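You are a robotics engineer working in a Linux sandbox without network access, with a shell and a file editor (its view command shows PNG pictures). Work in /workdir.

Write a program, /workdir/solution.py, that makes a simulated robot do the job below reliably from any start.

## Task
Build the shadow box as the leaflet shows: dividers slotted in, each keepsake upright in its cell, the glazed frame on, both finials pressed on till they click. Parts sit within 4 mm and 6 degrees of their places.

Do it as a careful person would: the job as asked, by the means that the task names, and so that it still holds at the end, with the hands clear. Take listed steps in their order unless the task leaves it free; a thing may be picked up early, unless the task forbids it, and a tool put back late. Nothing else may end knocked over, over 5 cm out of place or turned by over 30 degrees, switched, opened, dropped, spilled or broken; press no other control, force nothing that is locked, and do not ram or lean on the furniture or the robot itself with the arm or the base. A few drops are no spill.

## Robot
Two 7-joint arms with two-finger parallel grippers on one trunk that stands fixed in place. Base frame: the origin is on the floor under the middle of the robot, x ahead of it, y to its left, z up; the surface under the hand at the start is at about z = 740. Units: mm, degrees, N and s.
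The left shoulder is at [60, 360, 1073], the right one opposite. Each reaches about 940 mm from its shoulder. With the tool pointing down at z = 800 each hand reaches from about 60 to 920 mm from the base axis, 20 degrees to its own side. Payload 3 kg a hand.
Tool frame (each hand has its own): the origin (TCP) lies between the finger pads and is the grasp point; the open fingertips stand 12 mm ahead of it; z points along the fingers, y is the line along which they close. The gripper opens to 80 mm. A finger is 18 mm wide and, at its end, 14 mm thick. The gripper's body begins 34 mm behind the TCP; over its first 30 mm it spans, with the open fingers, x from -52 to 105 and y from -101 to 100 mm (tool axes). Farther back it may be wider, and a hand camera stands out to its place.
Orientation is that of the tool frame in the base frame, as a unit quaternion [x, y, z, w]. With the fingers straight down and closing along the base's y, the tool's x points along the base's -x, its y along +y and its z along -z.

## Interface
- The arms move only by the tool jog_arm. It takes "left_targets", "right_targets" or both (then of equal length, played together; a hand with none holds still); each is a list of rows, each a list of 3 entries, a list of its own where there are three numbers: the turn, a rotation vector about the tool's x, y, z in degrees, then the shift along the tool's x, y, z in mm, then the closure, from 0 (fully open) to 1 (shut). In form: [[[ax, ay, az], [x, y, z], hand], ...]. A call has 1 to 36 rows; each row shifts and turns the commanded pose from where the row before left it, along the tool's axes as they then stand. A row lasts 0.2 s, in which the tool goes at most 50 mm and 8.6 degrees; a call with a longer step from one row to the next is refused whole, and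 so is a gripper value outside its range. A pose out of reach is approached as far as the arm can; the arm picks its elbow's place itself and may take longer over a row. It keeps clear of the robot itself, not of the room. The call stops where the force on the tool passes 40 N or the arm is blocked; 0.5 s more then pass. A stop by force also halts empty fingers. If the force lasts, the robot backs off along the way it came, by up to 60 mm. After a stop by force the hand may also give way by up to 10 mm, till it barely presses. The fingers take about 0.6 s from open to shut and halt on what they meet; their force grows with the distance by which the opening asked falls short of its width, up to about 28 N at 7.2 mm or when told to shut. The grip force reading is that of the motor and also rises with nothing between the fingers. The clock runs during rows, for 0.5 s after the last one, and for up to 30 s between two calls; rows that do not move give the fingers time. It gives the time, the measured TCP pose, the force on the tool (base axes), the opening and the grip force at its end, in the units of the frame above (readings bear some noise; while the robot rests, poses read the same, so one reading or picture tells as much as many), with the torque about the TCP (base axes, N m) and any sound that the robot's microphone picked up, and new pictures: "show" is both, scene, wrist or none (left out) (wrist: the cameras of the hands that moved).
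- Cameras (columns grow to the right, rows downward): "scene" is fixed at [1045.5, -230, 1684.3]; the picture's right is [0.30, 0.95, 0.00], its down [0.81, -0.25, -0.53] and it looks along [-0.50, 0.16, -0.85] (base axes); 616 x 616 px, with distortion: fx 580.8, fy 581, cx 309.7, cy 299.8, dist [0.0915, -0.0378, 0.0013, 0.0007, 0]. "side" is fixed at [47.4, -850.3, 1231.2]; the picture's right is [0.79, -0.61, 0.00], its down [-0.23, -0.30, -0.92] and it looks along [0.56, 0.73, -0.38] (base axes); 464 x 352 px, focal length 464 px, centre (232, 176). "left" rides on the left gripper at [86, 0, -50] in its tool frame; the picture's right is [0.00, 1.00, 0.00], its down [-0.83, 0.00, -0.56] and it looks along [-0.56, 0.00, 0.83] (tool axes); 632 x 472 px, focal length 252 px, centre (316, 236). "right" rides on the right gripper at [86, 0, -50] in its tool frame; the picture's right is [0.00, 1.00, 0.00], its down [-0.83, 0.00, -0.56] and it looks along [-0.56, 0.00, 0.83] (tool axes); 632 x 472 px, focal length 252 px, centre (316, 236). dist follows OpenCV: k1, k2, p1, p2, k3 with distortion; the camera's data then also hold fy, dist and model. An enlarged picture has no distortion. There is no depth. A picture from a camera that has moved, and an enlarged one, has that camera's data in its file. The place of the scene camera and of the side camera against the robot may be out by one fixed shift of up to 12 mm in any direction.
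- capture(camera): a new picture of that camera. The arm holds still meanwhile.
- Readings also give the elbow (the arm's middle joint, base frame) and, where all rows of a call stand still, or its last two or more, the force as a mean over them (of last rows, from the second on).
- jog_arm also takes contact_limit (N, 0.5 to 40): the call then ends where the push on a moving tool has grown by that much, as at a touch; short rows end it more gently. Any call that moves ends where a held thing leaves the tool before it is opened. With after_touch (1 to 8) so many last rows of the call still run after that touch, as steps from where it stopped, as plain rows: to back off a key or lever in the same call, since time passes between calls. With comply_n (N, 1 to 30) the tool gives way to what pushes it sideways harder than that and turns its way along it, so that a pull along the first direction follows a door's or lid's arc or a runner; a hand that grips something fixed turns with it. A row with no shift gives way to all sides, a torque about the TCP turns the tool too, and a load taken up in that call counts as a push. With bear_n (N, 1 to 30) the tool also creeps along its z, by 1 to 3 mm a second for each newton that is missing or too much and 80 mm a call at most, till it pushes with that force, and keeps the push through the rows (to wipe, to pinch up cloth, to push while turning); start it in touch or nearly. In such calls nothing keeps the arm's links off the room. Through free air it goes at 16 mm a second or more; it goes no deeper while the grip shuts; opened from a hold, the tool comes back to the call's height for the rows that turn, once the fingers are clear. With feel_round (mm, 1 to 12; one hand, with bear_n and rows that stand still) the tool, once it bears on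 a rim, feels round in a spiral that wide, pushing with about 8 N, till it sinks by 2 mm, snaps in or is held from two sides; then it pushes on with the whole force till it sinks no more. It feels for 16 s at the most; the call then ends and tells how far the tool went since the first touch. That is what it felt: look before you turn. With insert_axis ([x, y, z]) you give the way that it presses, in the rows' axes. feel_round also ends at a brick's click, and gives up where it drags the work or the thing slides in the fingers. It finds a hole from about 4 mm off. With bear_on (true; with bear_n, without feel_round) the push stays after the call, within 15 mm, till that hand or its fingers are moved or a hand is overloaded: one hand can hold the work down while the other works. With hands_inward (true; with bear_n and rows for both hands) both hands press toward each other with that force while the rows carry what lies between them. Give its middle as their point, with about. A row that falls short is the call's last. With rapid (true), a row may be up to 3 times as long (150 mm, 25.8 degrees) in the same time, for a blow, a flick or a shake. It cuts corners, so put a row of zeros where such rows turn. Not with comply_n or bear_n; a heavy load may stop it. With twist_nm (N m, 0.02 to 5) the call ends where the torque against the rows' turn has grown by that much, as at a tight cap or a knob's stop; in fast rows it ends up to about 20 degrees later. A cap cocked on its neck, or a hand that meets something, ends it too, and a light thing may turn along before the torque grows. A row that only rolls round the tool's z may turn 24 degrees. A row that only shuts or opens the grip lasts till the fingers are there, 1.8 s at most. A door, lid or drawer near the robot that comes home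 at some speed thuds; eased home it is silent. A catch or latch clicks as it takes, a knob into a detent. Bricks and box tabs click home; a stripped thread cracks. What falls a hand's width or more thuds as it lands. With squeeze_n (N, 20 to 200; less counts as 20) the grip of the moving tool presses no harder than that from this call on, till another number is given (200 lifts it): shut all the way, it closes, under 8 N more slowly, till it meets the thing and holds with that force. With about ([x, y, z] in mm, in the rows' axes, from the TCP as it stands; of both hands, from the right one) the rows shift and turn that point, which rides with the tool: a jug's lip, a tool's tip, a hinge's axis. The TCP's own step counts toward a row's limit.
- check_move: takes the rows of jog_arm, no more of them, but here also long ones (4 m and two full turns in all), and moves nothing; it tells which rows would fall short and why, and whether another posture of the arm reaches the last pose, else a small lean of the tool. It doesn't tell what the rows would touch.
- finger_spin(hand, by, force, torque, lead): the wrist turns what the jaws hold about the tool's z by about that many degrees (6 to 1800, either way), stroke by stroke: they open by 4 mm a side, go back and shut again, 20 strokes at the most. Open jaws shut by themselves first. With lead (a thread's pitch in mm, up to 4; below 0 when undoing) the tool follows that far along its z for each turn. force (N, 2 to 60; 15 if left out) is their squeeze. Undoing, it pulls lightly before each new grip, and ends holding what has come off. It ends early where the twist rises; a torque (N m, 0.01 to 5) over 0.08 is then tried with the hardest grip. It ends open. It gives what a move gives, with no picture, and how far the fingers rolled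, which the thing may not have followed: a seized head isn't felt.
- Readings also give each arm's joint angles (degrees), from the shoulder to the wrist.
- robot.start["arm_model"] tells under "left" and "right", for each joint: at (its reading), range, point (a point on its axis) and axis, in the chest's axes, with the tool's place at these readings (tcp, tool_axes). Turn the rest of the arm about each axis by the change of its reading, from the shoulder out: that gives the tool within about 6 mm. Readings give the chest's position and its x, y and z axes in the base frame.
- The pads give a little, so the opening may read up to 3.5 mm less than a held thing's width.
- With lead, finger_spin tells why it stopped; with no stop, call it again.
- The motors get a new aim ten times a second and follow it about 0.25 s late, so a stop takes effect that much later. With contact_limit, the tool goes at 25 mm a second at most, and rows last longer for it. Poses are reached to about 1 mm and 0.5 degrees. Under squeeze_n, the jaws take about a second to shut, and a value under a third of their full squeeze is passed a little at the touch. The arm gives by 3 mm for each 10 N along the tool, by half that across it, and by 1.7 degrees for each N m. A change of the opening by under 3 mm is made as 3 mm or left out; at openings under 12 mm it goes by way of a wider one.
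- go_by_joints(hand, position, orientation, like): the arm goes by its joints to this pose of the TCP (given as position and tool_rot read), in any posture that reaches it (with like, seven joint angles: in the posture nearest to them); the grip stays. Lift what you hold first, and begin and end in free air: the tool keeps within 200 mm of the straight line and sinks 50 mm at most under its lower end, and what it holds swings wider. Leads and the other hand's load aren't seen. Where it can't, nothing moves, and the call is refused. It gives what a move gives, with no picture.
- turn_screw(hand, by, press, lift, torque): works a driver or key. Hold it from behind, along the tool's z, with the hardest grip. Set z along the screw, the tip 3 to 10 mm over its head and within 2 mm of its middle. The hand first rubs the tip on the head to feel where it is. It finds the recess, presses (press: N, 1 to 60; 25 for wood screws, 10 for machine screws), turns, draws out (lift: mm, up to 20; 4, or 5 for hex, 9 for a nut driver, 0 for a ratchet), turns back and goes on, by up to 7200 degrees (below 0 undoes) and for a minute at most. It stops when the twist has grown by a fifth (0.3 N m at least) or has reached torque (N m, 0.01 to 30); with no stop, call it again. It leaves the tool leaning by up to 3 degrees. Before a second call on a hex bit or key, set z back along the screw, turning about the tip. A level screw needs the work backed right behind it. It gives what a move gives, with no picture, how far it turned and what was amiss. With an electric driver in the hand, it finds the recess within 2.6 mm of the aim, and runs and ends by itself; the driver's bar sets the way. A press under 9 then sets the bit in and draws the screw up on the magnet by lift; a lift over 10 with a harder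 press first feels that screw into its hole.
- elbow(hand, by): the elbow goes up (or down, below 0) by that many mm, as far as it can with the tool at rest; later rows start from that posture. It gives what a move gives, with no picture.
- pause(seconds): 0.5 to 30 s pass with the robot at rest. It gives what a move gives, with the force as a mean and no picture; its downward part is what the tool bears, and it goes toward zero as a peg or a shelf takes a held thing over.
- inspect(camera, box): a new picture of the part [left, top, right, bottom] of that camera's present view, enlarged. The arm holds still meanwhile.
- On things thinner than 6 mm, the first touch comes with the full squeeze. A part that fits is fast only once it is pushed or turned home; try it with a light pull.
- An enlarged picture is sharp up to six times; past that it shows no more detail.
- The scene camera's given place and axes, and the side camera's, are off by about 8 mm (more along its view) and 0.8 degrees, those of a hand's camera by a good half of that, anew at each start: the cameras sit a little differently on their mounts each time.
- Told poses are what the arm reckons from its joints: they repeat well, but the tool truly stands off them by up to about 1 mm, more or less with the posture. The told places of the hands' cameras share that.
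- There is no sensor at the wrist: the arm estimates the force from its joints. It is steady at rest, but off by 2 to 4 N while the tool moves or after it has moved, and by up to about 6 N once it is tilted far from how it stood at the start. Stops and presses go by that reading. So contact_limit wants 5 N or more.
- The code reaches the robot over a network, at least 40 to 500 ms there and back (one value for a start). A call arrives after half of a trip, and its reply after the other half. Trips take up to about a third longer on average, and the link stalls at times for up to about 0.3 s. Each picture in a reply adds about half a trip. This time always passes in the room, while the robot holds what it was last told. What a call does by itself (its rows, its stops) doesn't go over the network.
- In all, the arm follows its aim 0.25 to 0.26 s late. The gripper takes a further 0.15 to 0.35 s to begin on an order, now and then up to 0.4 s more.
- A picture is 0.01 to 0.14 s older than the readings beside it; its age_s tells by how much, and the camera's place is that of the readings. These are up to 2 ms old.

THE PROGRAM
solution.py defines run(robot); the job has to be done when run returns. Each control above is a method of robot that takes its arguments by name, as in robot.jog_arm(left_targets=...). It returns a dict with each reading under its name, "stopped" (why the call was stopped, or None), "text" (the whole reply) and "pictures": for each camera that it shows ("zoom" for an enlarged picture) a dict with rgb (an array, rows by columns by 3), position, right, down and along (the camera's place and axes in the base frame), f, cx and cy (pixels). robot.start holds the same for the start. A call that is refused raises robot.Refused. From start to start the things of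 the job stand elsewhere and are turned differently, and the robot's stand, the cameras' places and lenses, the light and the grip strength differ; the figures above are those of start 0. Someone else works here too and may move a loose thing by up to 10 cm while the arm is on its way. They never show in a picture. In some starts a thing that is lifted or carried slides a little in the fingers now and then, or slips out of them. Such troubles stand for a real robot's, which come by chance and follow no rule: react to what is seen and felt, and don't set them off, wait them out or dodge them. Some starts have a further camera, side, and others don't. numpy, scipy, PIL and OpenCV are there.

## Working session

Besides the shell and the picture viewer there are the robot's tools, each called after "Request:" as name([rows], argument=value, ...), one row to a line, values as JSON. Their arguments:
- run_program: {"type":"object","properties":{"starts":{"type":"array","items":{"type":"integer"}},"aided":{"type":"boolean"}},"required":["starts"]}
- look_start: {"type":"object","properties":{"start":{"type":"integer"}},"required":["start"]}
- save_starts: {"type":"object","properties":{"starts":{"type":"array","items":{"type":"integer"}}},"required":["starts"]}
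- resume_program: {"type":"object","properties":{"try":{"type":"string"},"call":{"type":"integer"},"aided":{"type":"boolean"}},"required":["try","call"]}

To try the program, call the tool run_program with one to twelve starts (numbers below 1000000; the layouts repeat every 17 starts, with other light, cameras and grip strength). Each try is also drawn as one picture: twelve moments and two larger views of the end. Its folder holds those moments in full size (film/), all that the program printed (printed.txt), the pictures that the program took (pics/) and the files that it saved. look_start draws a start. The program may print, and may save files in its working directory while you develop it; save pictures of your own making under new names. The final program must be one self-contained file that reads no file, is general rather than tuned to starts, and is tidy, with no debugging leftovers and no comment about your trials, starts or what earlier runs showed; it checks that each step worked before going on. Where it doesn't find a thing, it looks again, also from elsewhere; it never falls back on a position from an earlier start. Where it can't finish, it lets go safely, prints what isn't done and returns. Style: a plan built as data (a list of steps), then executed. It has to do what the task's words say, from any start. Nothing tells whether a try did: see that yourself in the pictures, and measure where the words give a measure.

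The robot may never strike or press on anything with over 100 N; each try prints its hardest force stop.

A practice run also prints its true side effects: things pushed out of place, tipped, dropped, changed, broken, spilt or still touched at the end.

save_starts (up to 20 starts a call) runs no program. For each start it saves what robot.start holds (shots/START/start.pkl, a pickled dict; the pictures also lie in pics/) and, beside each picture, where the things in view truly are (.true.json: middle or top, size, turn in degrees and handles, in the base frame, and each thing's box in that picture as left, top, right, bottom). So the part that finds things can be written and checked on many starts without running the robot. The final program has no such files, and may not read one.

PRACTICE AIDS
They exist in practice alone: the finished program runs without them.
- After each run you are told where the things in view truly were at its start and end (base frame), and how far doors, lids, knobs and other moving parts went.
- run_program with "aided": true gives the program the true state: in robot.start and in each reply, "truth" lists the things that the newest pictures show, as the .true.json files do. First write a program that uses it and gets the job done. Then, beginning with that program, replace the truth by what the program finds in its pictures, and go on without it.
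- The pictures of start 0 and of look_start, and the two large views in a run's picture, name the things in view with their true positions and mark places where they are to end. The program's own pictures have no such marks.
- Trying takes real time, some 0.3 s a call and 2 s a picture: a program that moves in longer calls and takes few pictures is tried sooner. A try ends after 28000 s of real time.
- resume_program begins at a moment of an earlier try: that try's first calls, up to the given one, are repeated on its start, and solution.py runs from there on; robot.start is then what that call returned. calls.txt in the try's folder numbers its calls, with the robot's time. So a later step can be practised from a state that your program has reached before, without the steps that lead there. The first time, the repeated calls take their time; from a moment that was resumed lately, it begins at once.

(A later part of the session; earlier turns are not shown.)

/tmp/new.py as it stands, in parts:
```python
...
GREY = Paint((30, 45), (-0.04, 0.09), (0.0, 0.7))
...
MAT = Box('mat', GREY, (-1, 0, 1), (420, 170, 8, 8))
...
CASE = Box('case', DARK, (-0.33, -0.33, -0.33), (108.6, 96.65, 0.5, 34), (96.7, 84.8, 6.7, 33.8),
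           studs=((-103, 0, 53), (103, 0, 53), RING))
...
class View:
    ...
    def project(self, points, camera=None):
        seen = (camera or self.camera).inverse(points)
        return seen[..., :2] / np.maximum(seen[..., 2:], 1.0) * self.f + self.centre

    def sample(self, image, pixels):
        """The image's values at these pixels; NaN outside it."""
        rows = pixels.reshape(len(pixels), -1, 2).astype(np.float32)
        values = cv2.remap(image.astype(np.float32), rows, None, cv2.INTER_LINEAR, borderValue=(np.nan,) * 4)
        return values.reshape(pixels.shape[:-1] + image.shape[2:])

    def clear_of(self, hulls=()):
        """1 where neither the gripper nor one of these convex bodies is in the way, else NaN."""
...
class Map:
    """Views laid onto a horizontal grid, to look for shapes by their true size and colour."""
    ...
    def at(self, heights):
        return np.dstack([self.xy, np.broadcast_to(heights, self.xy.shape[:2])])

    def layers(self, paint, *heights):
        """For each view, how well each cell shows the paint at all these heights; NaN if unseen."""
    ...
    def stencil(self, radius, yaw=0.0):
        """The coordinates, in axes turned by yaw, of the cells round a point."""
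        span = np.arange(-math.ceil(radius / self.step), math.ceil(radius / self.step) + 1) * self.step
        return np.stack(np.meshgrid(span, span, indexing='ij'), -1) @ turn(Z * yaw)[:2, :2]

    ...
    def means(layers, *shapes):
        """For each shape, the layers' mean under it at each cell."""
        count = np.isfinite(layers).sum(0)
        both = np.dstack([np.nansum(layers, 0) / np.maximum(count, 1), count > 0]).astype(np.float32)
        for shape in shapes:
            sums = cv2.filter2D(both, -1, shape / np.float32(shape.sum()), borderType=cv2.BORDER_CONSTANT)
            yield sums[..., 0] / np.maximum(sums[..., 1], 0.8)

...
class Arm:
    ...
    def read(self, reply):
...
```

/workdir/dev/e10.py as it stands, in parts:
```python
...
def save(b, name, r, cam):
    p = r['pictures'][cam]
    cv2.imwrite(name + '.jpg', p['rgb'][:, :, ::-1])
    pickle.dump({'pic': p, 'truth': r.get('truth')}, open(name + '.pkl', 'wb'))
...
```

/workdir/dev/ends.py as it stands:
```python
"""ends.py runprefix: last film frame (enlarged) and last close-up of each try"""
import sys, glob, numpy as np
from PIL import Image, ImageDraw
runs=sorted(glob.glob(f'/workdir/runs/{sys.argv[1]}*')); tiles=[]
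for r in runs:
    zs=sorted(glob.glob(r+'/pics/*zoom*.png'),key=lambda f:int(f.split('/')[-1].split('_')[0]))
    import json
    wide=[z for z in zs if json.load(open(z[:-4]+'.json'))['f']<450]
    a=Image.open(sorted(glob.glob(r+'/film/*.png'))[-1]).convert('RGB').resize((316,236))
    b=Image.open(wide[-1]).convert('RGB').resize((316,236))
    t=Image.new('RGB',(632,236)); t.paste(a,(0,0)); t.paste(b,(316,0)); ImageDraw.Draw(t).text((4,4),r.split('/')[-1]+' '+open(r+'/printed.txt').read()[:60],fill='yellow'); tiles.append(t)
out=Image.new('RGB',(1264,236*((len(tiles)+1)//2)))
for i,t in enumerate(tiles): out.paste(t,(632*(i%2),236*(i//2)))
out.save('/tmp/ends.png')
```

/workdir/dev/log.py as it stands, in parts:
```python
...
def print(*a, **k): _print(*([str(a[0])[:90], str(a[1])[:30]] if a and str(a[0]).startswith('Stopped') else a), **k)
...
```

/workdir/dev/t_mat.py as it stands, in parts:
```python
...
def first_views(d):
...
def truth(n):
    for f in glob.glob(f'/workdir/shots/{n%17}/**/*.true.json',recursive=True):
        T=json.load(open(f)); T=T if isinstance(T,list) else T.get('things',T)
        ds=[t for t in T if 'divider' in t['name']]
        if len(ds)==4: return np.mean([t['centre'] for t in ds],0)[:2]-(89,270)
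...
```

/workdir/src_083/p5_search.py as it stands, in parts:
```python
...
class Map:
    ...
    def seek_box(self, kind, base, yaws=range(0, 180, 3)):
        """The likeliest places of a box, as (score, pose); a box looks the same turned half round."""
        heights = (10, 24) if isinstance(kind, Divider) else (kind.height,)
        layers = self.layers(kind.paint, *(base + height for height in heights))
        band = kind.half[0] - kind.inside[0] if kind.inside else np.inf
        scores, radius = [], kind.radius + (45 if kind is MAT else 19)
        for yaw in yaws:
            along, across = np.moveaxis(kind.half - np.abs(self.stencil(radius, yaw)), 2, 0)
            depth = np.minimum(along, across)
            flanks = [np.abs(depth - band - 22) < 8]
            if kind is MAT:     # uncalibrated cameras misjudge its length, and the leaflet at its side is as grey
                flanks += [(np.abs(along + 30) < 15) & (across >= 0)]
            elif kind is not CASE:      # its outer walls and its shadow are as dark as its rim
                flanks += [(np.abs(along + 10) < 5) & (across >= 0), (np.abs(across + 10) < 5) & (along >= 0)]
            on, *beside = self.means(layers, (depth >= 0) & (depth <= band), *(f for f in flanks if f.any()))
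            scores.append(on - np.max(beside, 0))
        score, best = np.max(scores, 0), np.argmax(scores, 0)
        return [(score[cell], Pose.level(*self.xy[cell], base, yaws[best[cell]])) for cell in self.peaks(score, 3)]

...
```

```bash
cd /workdir && cat src/p0_head.py src/p1_geometry.py src/p2_things.py
```

```text
"""Build the shadow box: dividers, keepsakes, glazed frame, finials.

The hand cameras are calibrated on the empty case, every part is found by laying a model of
its shape and colour on the pictures, and each step of PLAN is checked before the next begins.
Units: mm, degrees, N.
"""
import contextlib
import itertools
import math
from dataclasses import dataclass

import cv2
import numpy as np
from scipy.ndimage import gaussian_filter, uniform_filter1d
from scipy.optimize import minimize

# ---------------------------------------------------------------- geometry

X, Y, Z = np.eye(3)
SIDES = np.array([-1, 1])
CIRCLE = np.array([(math.cos(a), math.sin(a), 0) for a in np.radians(np.arange(0, 360, 15))])
SPHERE = np.vstack([np.roll(CIRCLE, k, axis=1) for k in range(3)])


def unit(vector):
    return np.asarray(vector, float) / max(np.linalg.norm(vector), 1e-9)


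def turn(vector):
    """The rotation matrix of a rotation vector in degrees."""
    return cv2.Rodrigues(np.radians(np.asarray(vector, float)))[0]


def angle_between(a, b):
    return math.degrees(math.acos(np.clip(unit(a) @ unit(b), -1, 1)))


def heading(vector):
    return math.degrees(math.atan2(vector[1], vector[0]))


def swing(a, b):
    """The rotation vector that takes direction a to direction b by the shortest way."""
    axis = np.cross(a, b)
    return (unit(axis) if np.linalg.norm(axis) > 1e-9 else X) * angle_between(a, b)


def wrapped(angle, middle=0.0, period=360.0):
    return (angle - middle + period / 2) % period - period / 2 + middle


def corners(xs, ys, zs):
    return np.array(list(itertools.product(xs, ys, zs)), float)


class Pose:
    """A rigid placement. Calling it maps points, `@` chains two of them."""

    def __init__(self, p=(0, 0, 0), R=np.eye(3)):
        self.p, self.R = np.array(p, float), R

    @classmethod
    def level(cls, x, y, z, yaw):
        return cls((x, y, z), turn(Z * yaw))

    def __call__(self, points):
        return np.asarray(points, float) @ self.R.T + self.p

    def __matmul__(self, other):
        return Pose(self(other.p), self.R @ other.R)

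    @property
    def inverse(self):
        return Pose(-self.p @ self.R, self.R.T)

    @property
    def yaw(self):
        return heading(self.R[:, 0])

    @property
    def tilt(self):
        return angle_between(self.R[:, 2], Z)

    def shifted(self, shift):
        return Pose(self.p + shift, self.R)

    def at_height(self, z):
        return Pose((*self.p[:2], z), self.R)

    def nudged(self, change):
        """Shifted (first three numbers) and turned (last three) in its own axes."""
        return self @ Pose(change[:3], turn(change[3:]))


def pointing_down(yaw=0.0, lean=0.0):
    """Tool axes with the fingers down; with lean they point ahead, away from the camera's side."""
    return turn(Z * yaw) @ turn(Y * -lean) @ np.diag([-1.0, 1.0, -1.0])


# ---------------------------------------------------------------- the things

TABLE_Z, MAT_Z, RACK_Z = 740.0, 748.0, 753.0
FLOOR, GLASS = 6.0, 2.6     # over the undersides of the case and of the frame
FINGERTIP = 12.0    # ahead of the TCP


@dataclass(frozen=True)
class Paint:
    """A colour: hue, chroma and log2 brightness against the surroundings, each with its spread."""

    hue: tuple
    chroma: tuple
    light: tuple

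    def misfit(self, colours):
        along, across, light = np.moveaxis(colours @ turn(Z * self.hue[0]), -1, 0)
        return (((along - self.chroma[0]) / self.chroma[1]) ** 2 + (across / self.width) ** 2
                + ((light - self.light[0]) / self.light[1]) ** 2)

    @property
    def width(self):
        return 0.02 + max(self.chroma) * math.radians(self.hue[1])

    def match(self, colours):
        return ramp(self.misfit(colours), 12, 4)

    def density(self, colours):
        return (1 + self.misfit(colours) / 10) ** -6.5 / (15 * self.width * self.chroma[1] * self.light[1])


GREEN = Paint((134, 6), (0.43, 0.11), (-0.4, 0.5))
LEAF = Paint((86, 5), (0.37, 0.07), (0.0, 0.5))
BLUE = Paint((223, 5), (0.52, 0.12), (0.1, 0.5))
PURPLE = Paint((272, 4), (0.46, 0.1), (0.15, 0.45))
PINK = Paint((347, 7), (0.44, 0.11), (0.4, 0.5))
ORANGE = Paint((22, 2), (0.72, 0.07), (0.6, 0.45))
RED = Paint((2, 3), (0.63, 0.07), (-0.2, 0.6))
TAN = Paint((28, 2), (0.45, 0.07), (0.3, 0.5))
BROWN = Paint((25, 4), (0.35, 0.09), (-0.4, 0.4))
GOLD = Paint((38, 3), (0.70, 0.09), (0.0, 0.7))
EGG = Paint((198, 5), (0.21, 0.04), (0.7, 0.45))
WHITE = Paint((10, 25), (0.055, 0.05), (0.8, 0.25))
CREAM = Paint((27, 8), (0.14, 0.04), (0.3, 0.45))
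SILVER = Paint((25, 15), (0.05, 0.08), (-0.4, 0.4))
BLACK = Paint((10, 15), (0.05, 0.06), (-1.8, 0.45))
BLACKER_THAN_SHADE = Paint((10, 15), (0.06, 0.07), (-2.0, 0.3))
TEAL = Paint((181, 5), (0.44, 0.09), (-0.1, 0.6))
YELLOW = Paint((39, 2), (0.72, 0.06), (0.1, 0.6))
GILT = Paint((38, 2), (0.61, 0.06), (0.2, 0.6))
GREY = Paint((30, 45), (-0.04, 0.09), (0.0, 0.7))
DARK = Paint((0, 45), (0.04, 0.1), (-1.8, 0.45))


@dataclass(frozen=True)
class Grip:
    """A way to hold a thing: the tool's pose in the thing's axes, and the opening that it reads."""

    pose: Pose
    width: float
    cost: float = 0
    improvised: bool = False    # it suits the thing only as that lies now, and its width is a guess


def strung(corner_points):
    """Points close together along the lines from each of these to the next."""
    ends = np.array(corner_points, float)
    return np.vstack([ends[:1], *(np.linspace(a, b, math.ceil(np.linalg.norm(a - b) / 2) + 1)[1:]
                                  for a, b in zip(ends, ends[1:]))])


@dataclass(eq=False)
class Round:
    """A kind of thing turned about its upright axis; its origin is the middle of its foot."""

    name: str
    hold: tuple         # height of the fingertips, and the opening there, when held from above
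    waist: tuple        # height and opening at the part by which it is held when it lies
    marks: list         # (paint, radius, height) of discs that tell it from afar
    layers: list        # (paint, outline as (radius, height) pairs) of convex layers, lowest first
    catches = ()

    def __post_init__(self):
        self.paints, outlines = zip(*self.layers)
        self.pieces = [(number, self.rings(outline)) for number, outline in enumerate(outlines, 1)]
        self.points, self.solids = np.vstack([self.rings(strung(outline)) for outline in outlines]), []
        self.height, self.foot = self.points[:, 2].max(), outlines[0][0][0]
        self.middle = Z * self.height / 2
        self.radius = np.linalg.norm(self.points - self.middle, axis=1).max()
        self.turns = [Pose.level(0, 0, 0, yaw) for yaw in range(0, 360, 18)]
        sidesteps = (0, 3.5, -3.5) if self.foot < 9 else (0,)     # the fingers are wider than such a thing
        self.grips = sorted((self.grip(self.hold[0] + 3 + abs(lean) / 12, self.hold[1], lean, 3,
                                       abs(lean) / 3 + abs(aside) / 2, aside)
                             for lean in range(-40, 41, 8) for aside in sidesteps), key=lambda grip: grip.cost)
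        self.turning_grips = [self.grip(*self.waist, side * lean, depth, 3 * (6 - depth))
                              for depth in (6, 3) for lean in range(30, 180, 8) for side in SIDES]
        hull = cv2.convexHull(np.vstack([*outlines, [(0, 0), (0, self.height)]]).astype(np.float32))[:, 0]
        sides = [end - start for start, end in zip(hull, np.roll(hull, -1, 0)) if start[0] + end[0] > 0]
        self.rests = [abs(heading(side)) for side in sides if np.linalg.norm(side) > 3.9]   # tilts at which it can lie
        # Upside down, it goes from one hand to another that faces it and closes crosswise.
        crosswise = Grip(Pose.level(0, 0, 0, 90) @ self.grips[0].pose, self.hold[1])
        self.relays = [(self.grip(*part, lean, 4, cost), crosswise) for lean in (180, 162, -162)
                       for part, cost in ((self.waist, 0), ((1.5, 2 * self.foot - 1), 30))]
        self.offers = [turn(X * side * 90) @ turn(Z * yaw) for side in SIDES for yaw in (90, -90)]

    @staticmethod
    def rings(outline):
        return np.vstack([CIRCLE * radius + Z * height for radius, height in outline])

    @staticmethod
    def grip(height, width, lean, depth, cost=0, aside=0):
        R = pointing_down(0, lean)
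        return Grip(Pose(X * aside + Z * height - R[:, 2] * (FINGERTIP - depth), R), width, cost)

    def lying(self, middle, axis):
        """The pose that puts its middle there and its upright axis along `axis`."""
        R = turn(Z * heading(axis)) @ turn(Y * angle_between(axis, Z))
        return Pose(middle - R @ self.middle, R)


@dataclass(eq=False)
class Box:
    """A kind of rectangular thing; its origin is the middle of its underside, x its long way."""

    name: str
    paint: Paint
    tint: tuple             # weights of red, green and blue by which it stands out
    outside: tuple          # half length, half width and the two heights of the edges that show
    inside: tuple = None    # the same for its hollow
    studs: tuple = ()       # tops of what sticks out of it
    grips: tuple = ()
    catches = relays = offers = ()

    def __post_init__(self):
        self.half, self.height = np.array(self.outside[:2]), self.outside[3]
        self.middle = Z * self.height / 2
        self.turns = [Pose(), Pose.level(0, 0, 0, 180)]
        (x, y), heights = self.half, (0, self.height)
        self.hull = corners(x * SIDES, y * SIDES, heights)
        self.solids, self.paints, self.radius = [self.hull], [self.paint], np.hypot(x, y) + 1
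        if self.inside:
            self.solids = [corners(side * np.array(xs), side * np.array(ys), heights) for side in SIDES
                           for xs, ys in (((-x, x), (self.inside[1], y)), ((self.inside[0], x), (-y, y)))]
        self.pieces = [(1, solid) for solid in self.solids]
        self.tumbles = [0 * Z, *(axis * side * 20 for axis in (X, Y) for side in SIDES)]
        rims = [strung(solid[[1, 3, 7, 5, 1]]) for solid in self.solids]
        self.points = np.vstack([*rims, *(CIRCLE * 3 + stud for stud in self.studs), self.hull])


class Divider(Box):
    """A strip on edge, with two notches that open to its top or its foot."""

    def __init__(self, name, paint, tint, half_length, notch, open_at, catches):
        super().__init__(name, paint, tint, (half_length, 2, 0, 27))
        self.catches = catches      # heights over its seat at which it enters slots
        self.flat = Box(name, paint, tint, (half_length, 13.5, 0, 4))
        self.crest = Box(name, paint, tint, (half_length, 2, 27, 27))
        self.tumbles = [X * roll for roll in range(0, 180, 36)]
        teeth = (notch + 2.5, half_length), (2.5 - notch, notch - 2.5), (-half_length, -notch - 2.5)
        self.pieces = [(1, corners(xs, (-2, 2), (13.5, open_at))) for xs in teeth]
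        self.pieces.append((1, corners(half_length * SIDES, (-2, 2), (13.5, 27 - open_at))))
        self.grips = sorted((self.by_faces(x, yaw, lean) for x in (0, 16, -16, 56, -56) for yaw in (0, 180)
                             for lean in (0, 10, -10, 20, -20)), key=lambda grip: grip.cost)
        # Lying flat, it is taken by its edges at one end, and the other hand takes the other end.
        self.relays = [(self.by_edges(x, side * (90 + askew), depth), self.by_faces(x - 130, 0, 0))
                       for x in (74, 60) for side in SIDES for askew in (0, 15, -15, 30, -30) for depth in (1, 3, 6)]
        self.offers = [turn(Z * yaw) @ turn(X * roll) for yaw in (90, -90) for roll in (45, -45)]

    @staticmethod
    def by_faces(x, yaw, lean):
        return Grip(Pose((x, 0, 25), pointing_down(yaw, lean)), 3.5, abs(x) / 6 + abs(lean) / 2)

    def by_edges(self, x, roll, depth):
        R = turn(X * roll) @ pointing_down(180)
        askew = math.radians(abs(abs(roll) - 90))
        beyond = depth + 13.5 * math.sin(askew)
        pose = Pose(self.middle + X * x + R[:, 2] * (beyond - FINGERTIP), R)
        return Grip(pose, 27 * math.cos(askew) + 4 * math.sin(askew) - 1, 30 * askew + 6 / depth + (74 - x) / 7)


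FRAME_GRIPS = [Grip(Pose((x, y, 16.8), pointing_down(yaw + flip)), 15.6, cost)
               for x, y, yaw, cost in ((0, 91, 0, 0), (103, 0, 90, 12)) for flip in (0, 180)]
RING = np.array([0, 105.5, 4])

MAT = Box('mat', GREY, (-1, 0, 1), (420, 170, 8, 8))
RACK = Box('rack', BROWN, (1, 0, -1), (65, 70, 0, 16))
CASE = Box('case', DARK, (-0.33, -0.33, -0.33), (108.6, 96.65, 0.5, 34), (96.7, 84.8, 6.7, 33.8),
           studs=((-103, 0, 53), (103, 0, 53), RING))
FRAME = Box('glazed frame', GILT, (0.5, 0.5, -1), (110.7, 98.7, 11.6, 11.6), (95, 83, 11.6, 11.6), grips=FRAME_GRIPS)
LONG_DIVIDER = Divider('long divider', TEAL, (-1, 0.5, 0.5), 100, 33, 27, catches=(28,))
SHORT_DIVIDER = Divider('short divider', YELLOW, (0.3, 0.7, -1), 88, 29, 0, catches=(28, 11.5))

BOTTLE = Round('ink bottle', (19.4, 13.5), (7, 26), [(GREEN, 12, 12)],
               [(GREEN, [(13.3, 0), (13.5, 13.5), (7, 17)]), (GREEN, [(7.3, 17), (7, 25)])])
WATCH = Round('watch face', (5, 34.8), (5, 34.8), [(WHITE, 16, 11)],
              [(SILVER, [(17.8, 0), (18, 9), (17, 11)]), (WHITE, [(16.3, 11)])])
REEL = Round('cotton reel', (18, 26.8), (12.5, 26.8), [(RED, 13, 4), (TAN, 13, 25)],
             [(TAN, [(14, 0), (14, 3)]), (RED, [(12.7, 3), (12.7, 22)]), (TAN, [(14, 22), (14, 25)])])
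THIMBLE = Round('thimble', (10, 17.8), (9, 19), [(BLUE, 10, 10)], [(BLUE, [(10.5, 0), (9, 16), (5, 22)])])
ROSE = Round('rose', (9, 32.2), (9, 32.2), [(PINK, 15, 12)],
             [(LEAF, [(13, 0), (13, 3)]), (PINK, [(8, 3), (17, 10), (16, 14), (10, 17.5)])])
TOADSTOOL = Round('toadstool', (11, 31.2), (14, 31.2), [(ORANGE, 15, 17)],
                  [(CREAM, [(13, 0), (11.5, 3)]), (CREAM, [(7, 3), (7, 11)]),
                   (ORANGE, [(7, 11), (15.5, 12), (16.5, 16), (13, 22.5), (6, 26)])])
NEST = Round('nest', (15, 14.6), (8, 36.6), [(EGG, 7, 19), (BROWN, 18, 10)],
             [(BROWN, [(15, 0), (19, 5), (18.5, 12.5)]), (EGG, [(8, 14), (8, 20), (4, 24)])])
KNOB = Round('china knob', (11, 28.5), (13.5, 28.5), [(PURPLE, 14, 15)],
             [(GOLD, [(11, 0), (11, 2), (6, 3)]), (GOLD, [(6, 3), (6, 9)]),
              (PURPLE, [(6, 9), (15, 10), (15, 17.5), (8, 22), (4, 23)])])
COG = Round('cog', (6, 14.8), (2, 35.6), [(GOLD, 16, 5)],
            [(GOLD, [(17.5, 0), (17.5, 4)]), (GOLD, [(7.5, 4), (7.5, 12)]), (GOLD, [(4, 12)])])
FINIAL = Round('finial', (3.5, 14), (5, 14), [(BLACKER_THAN_SHADE, 7, 7), (BLACK, 7, 7)],
               [(BLACK, [(7.5, 0), (7.5, 8), (6, 13), (2, 17)])])


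# ---------------------------------------------------------------- the plan


@dataclass(frozen=True)
class Step:
    """One step of the leaflet. The place is in the case's axes: x from peg to peg, y to the ring."""

    action: str
    kind: object
    x: float
    y: float
    z: float
    yaw: float = 0

    @property
    def place(self):
        return Pose.level(self.x, self.y, self.z, self.yaw)

    def __str__(self):
        return f"{self.action.replace('_', ' ')} the {self.kind.name} at ({self.x}, {self.y})"


PLAN = [
    Step('slot_in', LONG_DIVIDER, 0, 29, 6),
    Step('slot_in', LONG_DIVIDER, 0, -29, 6),
    Step('slot_in', SHORT_DIVIDER, 33, 0, 6, 90),
    Step('slot_in', SHORT_DIVIDER, -33, 0, 6, 90),
    Step('stand_in', BOTTLE, 66, 58, 6),
    Step('stand_in', WATCH, 0, 58, 6),
    Step('stand_in', REEL, -66, 58, 6),
    Step('stand_in', THIMBLE, 66, 0, 6),
    Step('stand_in', ROSE, 0, 0, 6),
    Step('stand_in', TOADSTOOL, -66, 0, 6),
    Step('stand_in', NEST, 66, -58, 6),
    Step('stand_in', KNOB, 0, -58, 6),
    Step('stand_in', COG, -66, -58, 6),
    Step('lay_on', FRAME, 0, 0, 34),
    Step('press_on', FINIAL, 103, 0, 46.5),
    Step('press_on', FINIAL, -103, 0, 46.5),
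]
```

```bash
cd /workdir && cat src/p3_vision.py; cat dev/t_233.py; grep -n "mat\b" src/p7_scene.py
```

```text
# ---------------------------------------------------------------- pictures


def ramp(values, zero, one):
    return np.clip((values - zero) / (one - zero), 0, 1)


def fill_hull(image, pixels, value):
    hull = cv2.convexHull(np.clip(pixels * 16, -1e6, 1e6).round().astype(np.int32))
    cv2.fillConvexPoly(image, hull, value, shift=4)


class View:
    """A picture of a hand's camera, together with where that hand stood."""

    def __init__(self, picture, arm):
        self.arm, self.tool, self.opening, self.load = arm, arm.measured, arm.opening, arm.load_hulls()
        u, _, v = np.linalg.svd(np.stack([picture[k] for k in ('right', 'down', 'along')], 1))
        self.told, self.joint_axes = Pose(picture['position'], u @ v), arm.joint_axes()
        self.f = picture['f']
        self.centre = np.array([picture['cx'], picture['cy']]) - 0.5
        self.pixels = picture['rgb']
        self.size = np.array(self.pixels.shape[1::-1])

    def corrected(self, mount, zeros):
        """The camera's pose if it sits so on the hand, and errors of the joints' zeros skew the hand so."""
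        skew = turn(zeros @ self.joint_axes)
        return Pose(self.tool.p - skew @ self.tool.p, skew) @ self.told @ mount

    @property
    def camera(self):
        return self.corrected(self.arm.mount, self.arm.zeros)

    @property
    def raw(self):
        return cv2.GaussianBlur(self.pixels.astype(np.float32), (0, 0), 0.7)

    @property
    def rgb(self):
        """The picture with the mat's colour made grey; what is overexposed stays white."""
        return np.minimum(self.raw * self.arm.white_balance, 255 * self.arm.white_balance.min())

    def project(self, points, camera=None):
        seen = (camera or self.camera).inverse(points)
        return seen[..., :2] / np.maximum(seen[..., 2:], 1.0) * self.f + self.centre

    def sample(self, image, pixels):
        """The image's values at these pixels; NaN outside it."""
        rows = pixels.reshape(len(pixels), -1, 2).astype(np.float32)
        values = cv2.remap(image.astype(np.float32), rows, None, cv2.INTER_LINEAR, borderValue=(np.nan,) * 4)
        return values.reshape(pixels.shape[:-1] + image.shape[2:])

    def clear_of(self, hulls=()):
        """1 where neither the gripper nor one of these convex bodies is in the way, else NaN."""
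        clear = np.ones(self.pixels.shape[:2], np.float32)
        inner = self.opening / 2 - 1
        fingers = [[*corners((-10, 10), (side * inner, side * (inner + 17)), (-6, 13)),
                    *corners((-13, 13), (side * (inner + 8), side * (inner + 52)), (-36,))]
                   for side in (-1, 1)]
        palm = corners((-52, 24), (-101, 101), (-34, -40))
        for hull in [*map(self.tool, fingers), self.tool(palm), *self.load, *hulls]:
            if self.camera.inverse(hull)[:, 2].max() > 1:
                fill_hull(clear, self.project(hull), np.nan)
        return clear

    def colours(self, distance):
        """Each pixel's chroma (two numbers) and log2 brightness against the 40 mm or so round it."""
        rgb = self.rgb
        top = rgb.max(2)
        shrink = min(1.0, distance / self.f / 4)
        small = cv2.resize(np.minimum(top, 255), None, fx=shrink, fy=shrink, interpolation=cv2.INTER_AREA)
        around = cv2.resize(cv2.medianBlur(small.astype(np.uint8), 21).astype(np.float32), tuple(self.size))
        hue = np.radians(cv2.cvtColor(rgb, cv2.COLOR_RGB2HSV)[..., 0])
        chroma = (top - rgb.min(2)) / (top + 8)
        return np.dstack([chroma * np.cos(hue), chroma * np.sin(hue), np.log2((top + 4) / (around + 4))])


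# ---------------------------------------------------------------- straight-edged things


def box_edges(kind, eye):
    """The edges that bound a box and its hollow as seen from `eye`: (start, end, outward)."""
    edges = []
    for shape, sense in ((kind.outside, 1), (kind.inside, -1)):
        if not shape:
            continue
        half, low, high = np.array([*shape[:2], 0]), shape[2], shape[3]
        facing = {(axis, side): eye[axis] * side > half[axis] for axis in (0, 1) for side in SIDES}
        for (axis, side), faces_eye in facing.items():
            out, along = np.eye(3)[axis] * side, np.eye(3)[1 - axis] * half * 0.87
            middle = out * half + Z * (low if faces_eye == (sense > 0) else high)
            edges.append((middle - along, middle + along, out * sense))
        for x, y in itertools.product(SIDES, SIDES):
            if sense > 0 and high - low > 20 and facing[0, x] != facing[1, y]:
                corner = half * (x, y, 0)
                edges.append((corner + Z * (low + 3), corner + Z * (high - 3), np.array([x, y, 0])))
    return edges


class EdgePoints:
    """Points of a model's edges, each with the pixel where a view shows that edge.
    With `place`, the model is built into the thing whose pose is given."""

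    def __init__(self, view, kind, pose, reach, place=Pose()):
        edges = box_edges(kind, (pose @ place).inverse(view.camera.p))
        start, end, outward = (np.array(part)[:, None] for part in zip(*edges))
        start, end, outward = place(start), place(end), outward @ place.R.T
        points = start + (end - start) * np.linspace(0, 1, 30)[:, None]
        pixels = view.project(pose(points))
        along = view.project(pose(points + (end - start) * 1e-3)) - pixels
        normals = along[..., ::-1] * (-1, 1) / (np.linalg.norm(along, axis=2, keepdims=True) + 1e-9)
        normals *= np.sign(((view.project(pose(points + outward)) - pixels) * normals).sum(2))[..., None]
        scale = view.f / np.linalg.norm(pose(points) - view.camera.p, axis=2)
        steps = np.linspace(-1, 1, 41) * np.maximum(reach * scale, 2.5)[..., None]
        rays = pixels[:, :, None] + normals[:, :, None] * steps[..., None]
        width = np.maximum(steps[..., 1:2, None] - steps[..., :1, None], 0.75) * normals[:, :, None]
        image = view.rgb * view.clear_of()[..., None]
        before, after = view.sample(image, rays - width), view.sample(image, rays + width)
        change = np.nan_to_num(before - after)
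        fall = change @ kind.tint if reach > 2 else np.linalg.norm(change, axis=3) / 1.7
        light = np.nan_to_num(before + after).mean(3) / 2
        contrast = fall / (light + 25)
        votes = uniform_filter1d(np.minimum(contrast, 0.6), 9 if reach > 2 else 3, axis=1)
        best = np.clip(votes.argmax(2), 1, 39)[..., None]
        near = np.abs(np.arange(41) - best) * (steps[..., 1:2] - steps[..., :1]) <= 1.6
        weights = (np.maximum(fall, 0) * light) ** 2 * near + 1e-9
        offsets = (weights * steps).sum(2) / weights.sum(2)
        self.visible = np.isfinite(view.sample(image, pixels)[..., 0])
        found = self.visible & (np.take_along_axis(contrast, best, 2)[..., 0] > 0.025)
        self.view, self.points, self.normals = view, points[found], normals[found]
        self.pixels = (pixels + normals * offsets[..., None])[found]
        self.scale = scale[found]

    def errors(self, pose, camera=None):
        """By how many mm each point misses its edge."""
        gap = self.view.project(pose(self.points), camera) - self.pixels
        return (gap * self.normals).sum(1) / self.scale


def least_squares(errors, start, leeway, tolerance):
    """Robust Gauss-Newton; `leeway` is how far each number is expected to lie from zero."""
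    x, leeway = np.array(start, float), np.array(leeway, float)
    for _ in range(5):
        r = errors(x)
        J = np.stack([(errors(x + step) - r) / 1e-3 for step in np.eye(len(x)) * 1e-3], 1)
        weighted = J.T / (1 + (r / tolerance) ** 2) ** 2 / 8
        x -= np.linalg.solve(weighted @ J + np.diag(leeway ** -2), weighted @ r + x / leeway ** 2)
    return x


def narrowing(reach):
    return [r for r in (36, 22, 14, 9, 5, 3) if r <= reach] + [1.8, 1.2, 1.2]


def agreement(found, errors, tolerance=0.6):
    """The share of the visible edge points that lie where the model has them."""
    return (np.abs(errors) < tolerance).sum() / max(sum(f.visible.sum() for f in found), 30)


def rough_agreement(kind, pose, views):
    """The same with room for a camera's errors: it tells a true fit from a chance one, not a good from a fair."""
    found = [EdgePoints(view, kind, pose, 1.8) for view in views]
    return agreement(found, np.concatenate([f.errors(pose) for f in found]), 1.3)


def best_fit(fits):
    return max(fits, key=lambda fit: fit[1])


def fit_edges(kind, pose, views, reach, leeway=(20, 20, 0.01, 0.01, 0.01, 10), guides=()):
    """The pose near this one that lays the kind's edges on those in the views, and how well.
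    Guides are (kind, place) of things built into it, which keep the first steps from going astray."""
    change = np.zeros(6)
    for span in narrowing(reach):
        models = [(kind, Pose()), *(guides if span > 2 else ())]
        found = [EdgePoints(view, model, pose.nudged(change), span, place) for view in views for model, place in models]

        def errors(x):
            return np.concatenate([f.errors(pose.nudged(x)) for f in found])

        change = least_squares(errors, change, leeway, span / 2.5)
    return pose.nudged(change), agreement(found, errors(change))


def calibrate(arm, case, views):
    """From views of the empty case: its pose, how well that fits, the camera's mount and the joints' zeros."""
    def unpack(numbers):
        return case.at_height(MAT_Z).nudged(numbers[:6]), Pose().nudged(numbers[6:12]), numbers[12:]

    def errors(numbers):
        pose, mount, zeros = unpack(numbers)
        return np.concatenate([f.errors(pose, f.view.corrected(mount, zeros)) for f in found])

    x = np.zeros(19)
    for span in [36, *narrowing(36)]:
        guess, arm.mount, arm.zeros = unpack(x)
        found = [EdgePoints(view, CASE, guess, span) for view in views]
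        leeway = [30, 30, 0.5, 0.01, 0.01, 10] + [4, 4, 8, 0.5, 0.5, 0.5] + [0.5 if span < 20 else 0.01] * 7
        x = least_squares(errors, x, leeway, span / 2.5)
    pose, mount, zeros = unpack(x)
    return pose, agreement(found, errors(x)), mount, zeros


import sys, json, glob, types
sys.path.insert(0,'/workdir')
import numpy as np
from PIL import Image
import importlib.util
spec=importlib.util.spec_from_file_location('S', sys.argv[2] if len(sys.argv)>2 else '/workdir/solution.py'); S=importlib.util.module_from_spec(spec); sys.modules['S']=S; spec.loader.exec_module(S)
from S import *
Rl=np.stack([(0,1,0),(-0.83,0,-0.56),(-0.56,0,0.83)],1).astype(float); u,_,v=np.linalg.svd(Rl)
LENS=Pose((86,0,-50),u@v)
class A:
    def __init__(s,name): s.name=name; s.mount=Pose(); s.white_balance=np.ones(3,np.float32); s.opening=80; s.measured=Pose()
    def load_hulls(s): return []
def load(f,arm):
    d=json.load(open(f[:-4]+'.json')); d={k:(np.array(v) if isinstance(v,list) else v) for k,v in d.items()}
    d['rgb']=np.array(Image.open(f).convert('RGB'))
    w=View(d,arm); w.tool=w.told@LENS.inverse
    return w
def bearings(views,arms):
    score, mat = Map(views, (200, -650), (950, 650), 5).seek_box(MAT, TABLE_Z, range(84, 97, 3))[0]
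    points = mat(corners(range(-400, 401, 8), range(-150, 151, 8), (MAT.height,)))
    for arm in arms:
        colours = np.vstack([view.sample(view.raw * view.clear_of()[..., None], view.project(points)) for view in views if view.arm is arm])
        arm.white_balance = 1 / np.nanmedian(colours / (colours.mean(1, keepdims=True) + 1e-3), 0)
    extent = mat(corners((-570, 570), (-180, 210), (0,)))
    return score,mat,Map(views, extent.min(0), extent.max(0), 2, [])
if __name__=='__main__':
    fs=[f for f in sorted(glob.glob(f'runs/{sys.argv[1]}/pics/*.png')) if not f.split('/')[-1].startswith('000')]
    for r in range(3):
        g=fs[9*r:9*r+9]
        L,R=A('left'),A('right')
        views=[load(f,L if 'left' in f else R) for f in g[:4]]
        score,mat,chart=bearings(views,[L,R])
        print('mat',round(score,2),mat.p.round(),round(mat.yaw), L.white_balance,R.white_balance)
        c=chart.seek_box(CASE,MAT_Z)
        print([(round(float(s),2),p.p.round(),round(p.yaw)) for s,p in c])
        lay=chart.layers(CASE.paint,MAT_Z+CASE.height)
        Image.fromarray((np.nan_to_num(np.vstack(list(lay)),nan=0.3)*255).astype(np.uint8)).save(f'/tmp/lay{r}.png')
        own=[load(f,R) for f in g[4:]]
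        for guess in [c[0][1]@Pose.level(0,0,0,y) for y in (0,90)]+[Pose.level(489.5,0,MAT_Z,-90)]:
            case,q,m=calibrate(R,guess,own)
            print('  ',guess.p.round(),round(guess.yaw),'->',case.p.round(1),round(case.yaw,1),round(q,2),m.p.round(1))
45:    """The mat and the things on and round it, as far as they have been seen."""
48:        self.mat = None
67:        rim = self.mat(MAT.points) if self.mat else np.zeros((0, 3))
109:        """The height of the table, the mat, the case's floor or the frame's glass at these points."""
111:        for pose, half, top in ((self.mat, MAT.half + 1, MAT.height), (self.case.pose, CASE.inside[:2], FLOOR),
140:        """The pose of a round thing that stands here, or so much farther out, over the mat's edge; else None."""
141:        spot = self.mat.inverse(pose.p)
145:        outward = self.mat.R[:, beyond.argmax()] * np.sign(spot[beyond.argmax()])
154:        left, near, up = self.mat.inverse(outline).T
164:        """A few roomy spots on the mat, the nearer to a point the better; the thing's own comes last."""
166:        spots = self.mat(grid)
262:        """Goals, as (cost, pose), on free spots of the mat with one of these tilts."""
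```

```bash
cd /workdir && cat > dev/t_mat4.py <<'EOF'
import sys,os,pickle
sys.path.insert(0,'/workdir/dev')
from t_mat import *
tiles=[]
for d in ('/workdir/runs/083_start277','/workdir/runs/082_start259','/workdir/runs/083_start271'):
    views,L,R=first_views(d)
    m=Map(views,(200,-650),(950,650),5)
    lay=m.layers(GREY,748)
    a=np.nan_to_num(np.nanmean(lay,0),nan=0.3)
    rgb=np.nan_to_num(np.nanmean([v.sample(v.rgb*v.clear_of()[...,None],v.project(m.at(748))) for v in views],0))
    tiles.append(np.hstack([np.dstack([a]*3)*255,rgb]))
Image.fromarray(cv2.resize(np.vstack(tiles).astype(np.uint8),None,fx=2.2,fy=2.2)).save('/tmp/m.png')
EOF
cp solution.py /tmp/new.py; python dev/t_mat4.py 2>&1 | tail -3; python dev/ends.py 083
```

```text
  a=np.nan_to_num(np.nanmean(lay,0),nan=0.3)
/workdir/dev/t_mat4.py:10: RuntimeWarning: Mean of empty slice
  rgb=np.nan_to_num(np.nanmean([v.sample(v.rgb*v.clear_of()[...,None],v.project(m.at(748))) for v in views],0))
```

View /tmp/m.png

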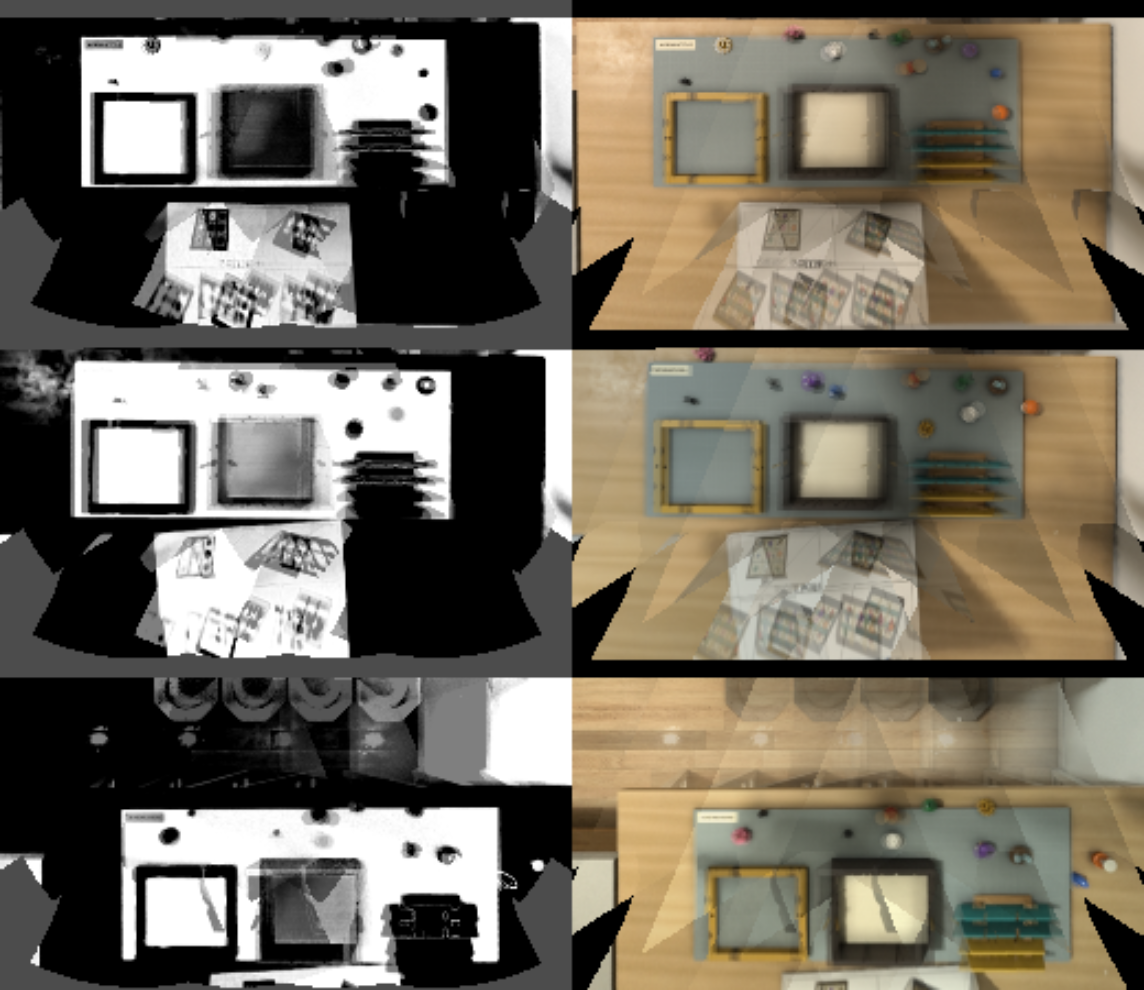

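View /tmp/ends.png

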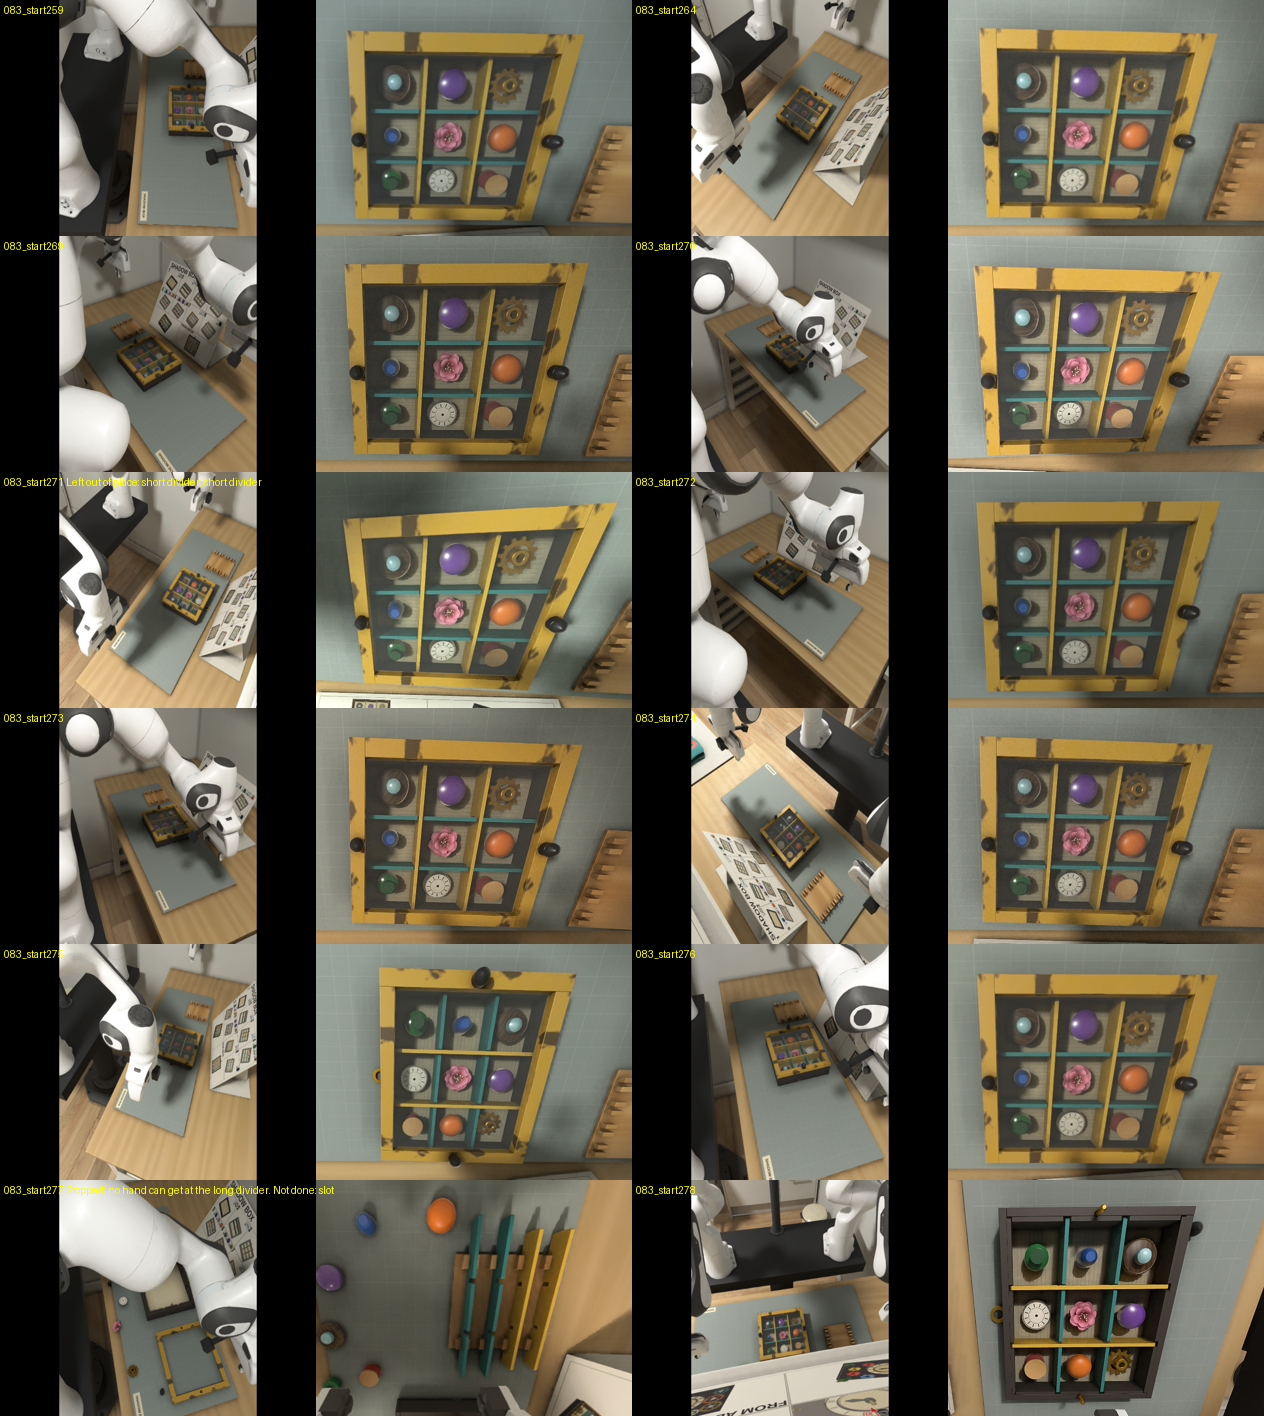

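```bash
cd /workdir && cat > dev/t_mat5.py <<'EOF'
import sys,os,pickle,warnings
warnings.filterwarnings('ignore')
sys.path.insert(0,'/workdir/dev')
from t_mat import *
cv2.setNumThreads(1)
def variants(m):
    layers=m.layers(GREY,748); out={}
    for yaw in range(84,97,3):
        along, across = np.moveaxis(MAT.half - np.abs(m.stencil(MAT.radius+45, yaw)), 2, 0)
        depth=np.minimum(along,across)
        on,ends,sides,wsides,csides,band,cin=m.means(layers,depth>=0,(np.abs(along + 30) < 15) & (across >= 0),(np.abs(across + 10) < 5) & (along >= 0),(np.abs(across + 30) < 15) & (along >= 0),
            (np.abs(across + 25) < 20) & (along >= 0)&(along<170),(depth>=0)&(depth<30),(np.abs(across - 25) < 20) & (along >= 0)&(along<170))
        for k,s in dict(cur=on-ends,narrow=on-np.maximum(ends,sides),corner=on-np.maximum(ends,csides),cornersum=on-ends-csides,narsum=on-(ends+sides)/2).items():
            out.setdefault(k,[]).append(s)
    res={}
    for k,s in out.items():
        s=np.array(s); i=np.unravel_index(s.argmax(),s.shape); res[k]=(s.max(),m.xy[i[1:]],84+3*i[0])
    return res
def one(d):
    r=first_views(d)
    if not r: return
    views,L,R=r; n=int(d.split('start')[-1]); T=truth(n)
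    if T is None: return
    res=variants(Map(views,(200,-650),(950,650),5))
    return d[-13:],{k:(s,*(p-T),y) for k,(s,p,y) in res.items()}
if __name__=='__main__':
    ds={int(d.split('start')[-1]):d for d in sorted(glob.glob('/workdir/runs/*_start*')) if d.split('start')[-1].isdigit() and (os.path.exists(d+'/log.pkl') or len(glob.glob(d+'/pics/*.png'))>20)}
    print(len(ds)); R=[]
    with Pool(3) as p:
        for l in p.imap(one,list(ds.values())):
            if l: R.append(l)
    pickle.dump(R,open('/tmp/mat5.pkl','wb'))
    for k in R[0][1]:
        a=np.array([r[1][k] for r in R]); e=np.abs(a[:,1:3])
        print(k,len(a),'score min %.2f'%a[:,0].min(),'x',np.percentile(e[:,0],[50,90,97,100]),'y',np.percentile(e[:,1],[50,90,97,100]),'yaw off',(a[:,3]!=90).sum(),[R[i][0] for i in np.argsort(-e.max(1))[:3]])
EOF
nproc; free -g; time python dev/t_mat5.py
```

```text
2
               total        used        free      shared  buff/cache   available
Mem:               3           0           3           0           0           3
Swap:              0           0           0
67
cur 45 score min 0.54 x [  1.   6.   6. 116.] y [ 5. 10. 15. 15.] yaw off 2 ['/083_start277', '/078_start306', '/082_start262']
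narrow 45 score min 0.54 x [ 1.   6.   9.4 16. ] y [ 5. 10. 10. 15.] yaw off 0 ['/077_start256', '/078_start306', '/080_start308']
corner 45 score min 0.52 x [1. 6. 6. 9.] y [ 5. 10. 15. 20.] yaw off 0 ['/083_start270', '/078_start306', '/082_start265']
cornersum 45 score min 0.52 x [1. 6. 6. 9.] y [ 5. 13. 15. 20.] yaw off 0 ['/083_start270', '/078_start306', '/082_start265']
narsum 45 score min 0.54 x [ 1.   6.   9.4 16. ] y [ 5. 10. 10. 15.] yaw off 0 ['/077_start256', '/078_start306', '/080_start308']
real	0m9.708s
user	0m17.483s
sys	0m1.272s
```

```bash
cd /workdir && python - <<'EOF'
import re
s=open('src/p5_search.py').read()
old=s[s.index("            if kind is MAT:     # uncal"):s.index("            on, *beside = self.means(layers, (depth >= 0)")]
new='''            if kind is not CASE:    # its outer walls and its shadow are as dark as its rim
                flanks += [(np.abs(along + 2 * end) < end) & (across >= 0), (np.abs(across + 10) < 5) & (along >= 0)]
'''
s=s.replace(old,new)
s=s.replace("        scores, radius = [], kind.radius + (45 if kind is MAT else 19)\n","        end = 15 if kind is MAT else 5      # uncalibrated cameras misjudge the mat's length\n        scores = []\n")
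s=s.replace("np.abs(self.stencil(radius, yaw)), 2, 0)","np.abs(self.stencil(kind.radius + 3 * end + 4, yaw)), 2, 0)")
open('src/p5_search.py','w').write(s)
EOF
sed -n '/def seek_box/,/def seek_fallen/p' src/p5_search.py; ls runs/083_start271/pics | wc -l; wc -l runs/083_start271/calls.txt runs/083_start270/calls.txt; cat dev/t_crest.py
```

```text
    def seek_box(self, kind, base, yaws=range(0, 180, 3)):
        """The likeliest places of a box, as (score, pose); a box looks the same turned half round."""
        heights = (10, 24) if isinstance(kind, Divider) else (kind.height,)
        layers = self.layers(kind.paint, *(base + height for height in heights))
        band = kind.half[0] - kind.inside[0] if kind.inside else np.inf
        end = 15 if kind is MAT else 5      # uncalibrated cameras misjudge the mat's length
        scores = []
        for yaw in yaws:
            along, across = np.moveaxis(kind.half - np.abs(self.stencil(kind.radius + 3 * end + 4, yaw)), 2, 0)
            depth = np.minimum(along, across)
            flanks = [np.abs(depth - band - 22) < 8]
            if kind is not CASE:    # its outer walls and its shadow are as dark as its rim
                flanks += [(np.abs(along + 2 * end) < end) & (across >= 0), (np.abs(across + 10) < 5) & (along >= 0)]
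            on, *beside = self.means(layers, (depth >= 0) & (depth <= band), *(f for f in flanks if f.any()))
            scores.append(on - np.max(beside, 0))
        score, best = np.max(scores, 0), np.argmax(scores, 0)
        return [(score[cell], Pose.level(*self.xy[cell], base, yaws[best[cell]])) for cell in self.peaks(score, 3)]

    def seek_fallen(self, kind):
532
  988 runs/083_start271/calls.txt
  816 runs/083_start270/calls.txt
 1804 total
import sys; sys.path.insert(0,'/workdir/dev')
from lv import *
def one(name):
    cv2.setNumThreads(1); r=Run(name,recal=False); out=[]
    for f in r.D['fits']:
        if f['kind']=='case' and len(f['views'])==2 and f['reach']==9:
            vs=[r.view(n) for n in f['views']]; case=Pose(*f['end']); cols=[v.colours(250) for v in vs]
            T=[t for v in vs for t in v.truth if 'divider' in t['name']]
            for s in PLAN[:4]:
                p=case@s.place; there=any(np.linalg.norm(p(s.kind.middle)-t['centre'])<5 for t in T)
                pts=p(np.linspace((-80,0,27),(80,0,27),81))
                m=[np.nan_to_num(v.sample(s.kind.paint.match(c),v.project(pts))).mean() for v,c in zip(vs,cols)]
                out.append((name,f['views'][0],s.kind.name,there,round(float(min(m)),2),round(float(max(m)),2),round(rough_agreement(s.kind.crest,p,vs),2)))
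    return out
if __name__=='__main__':
    with Pool(2) as p: res=sum(p.map(one,[d.split('/')[1] for d in sorted(glob.glob('runs/078*/log.pkl'))],1),[])
    for k in ('long divider','short divider'):
        for there in (True,False):
            a=np.array([x[4:] for x in res if x[2]==k and x[3]==there]); print(k,there,len(a)); print(np.percentile(a,[0,1,5,50,95,99,100],axis=0).T)
```

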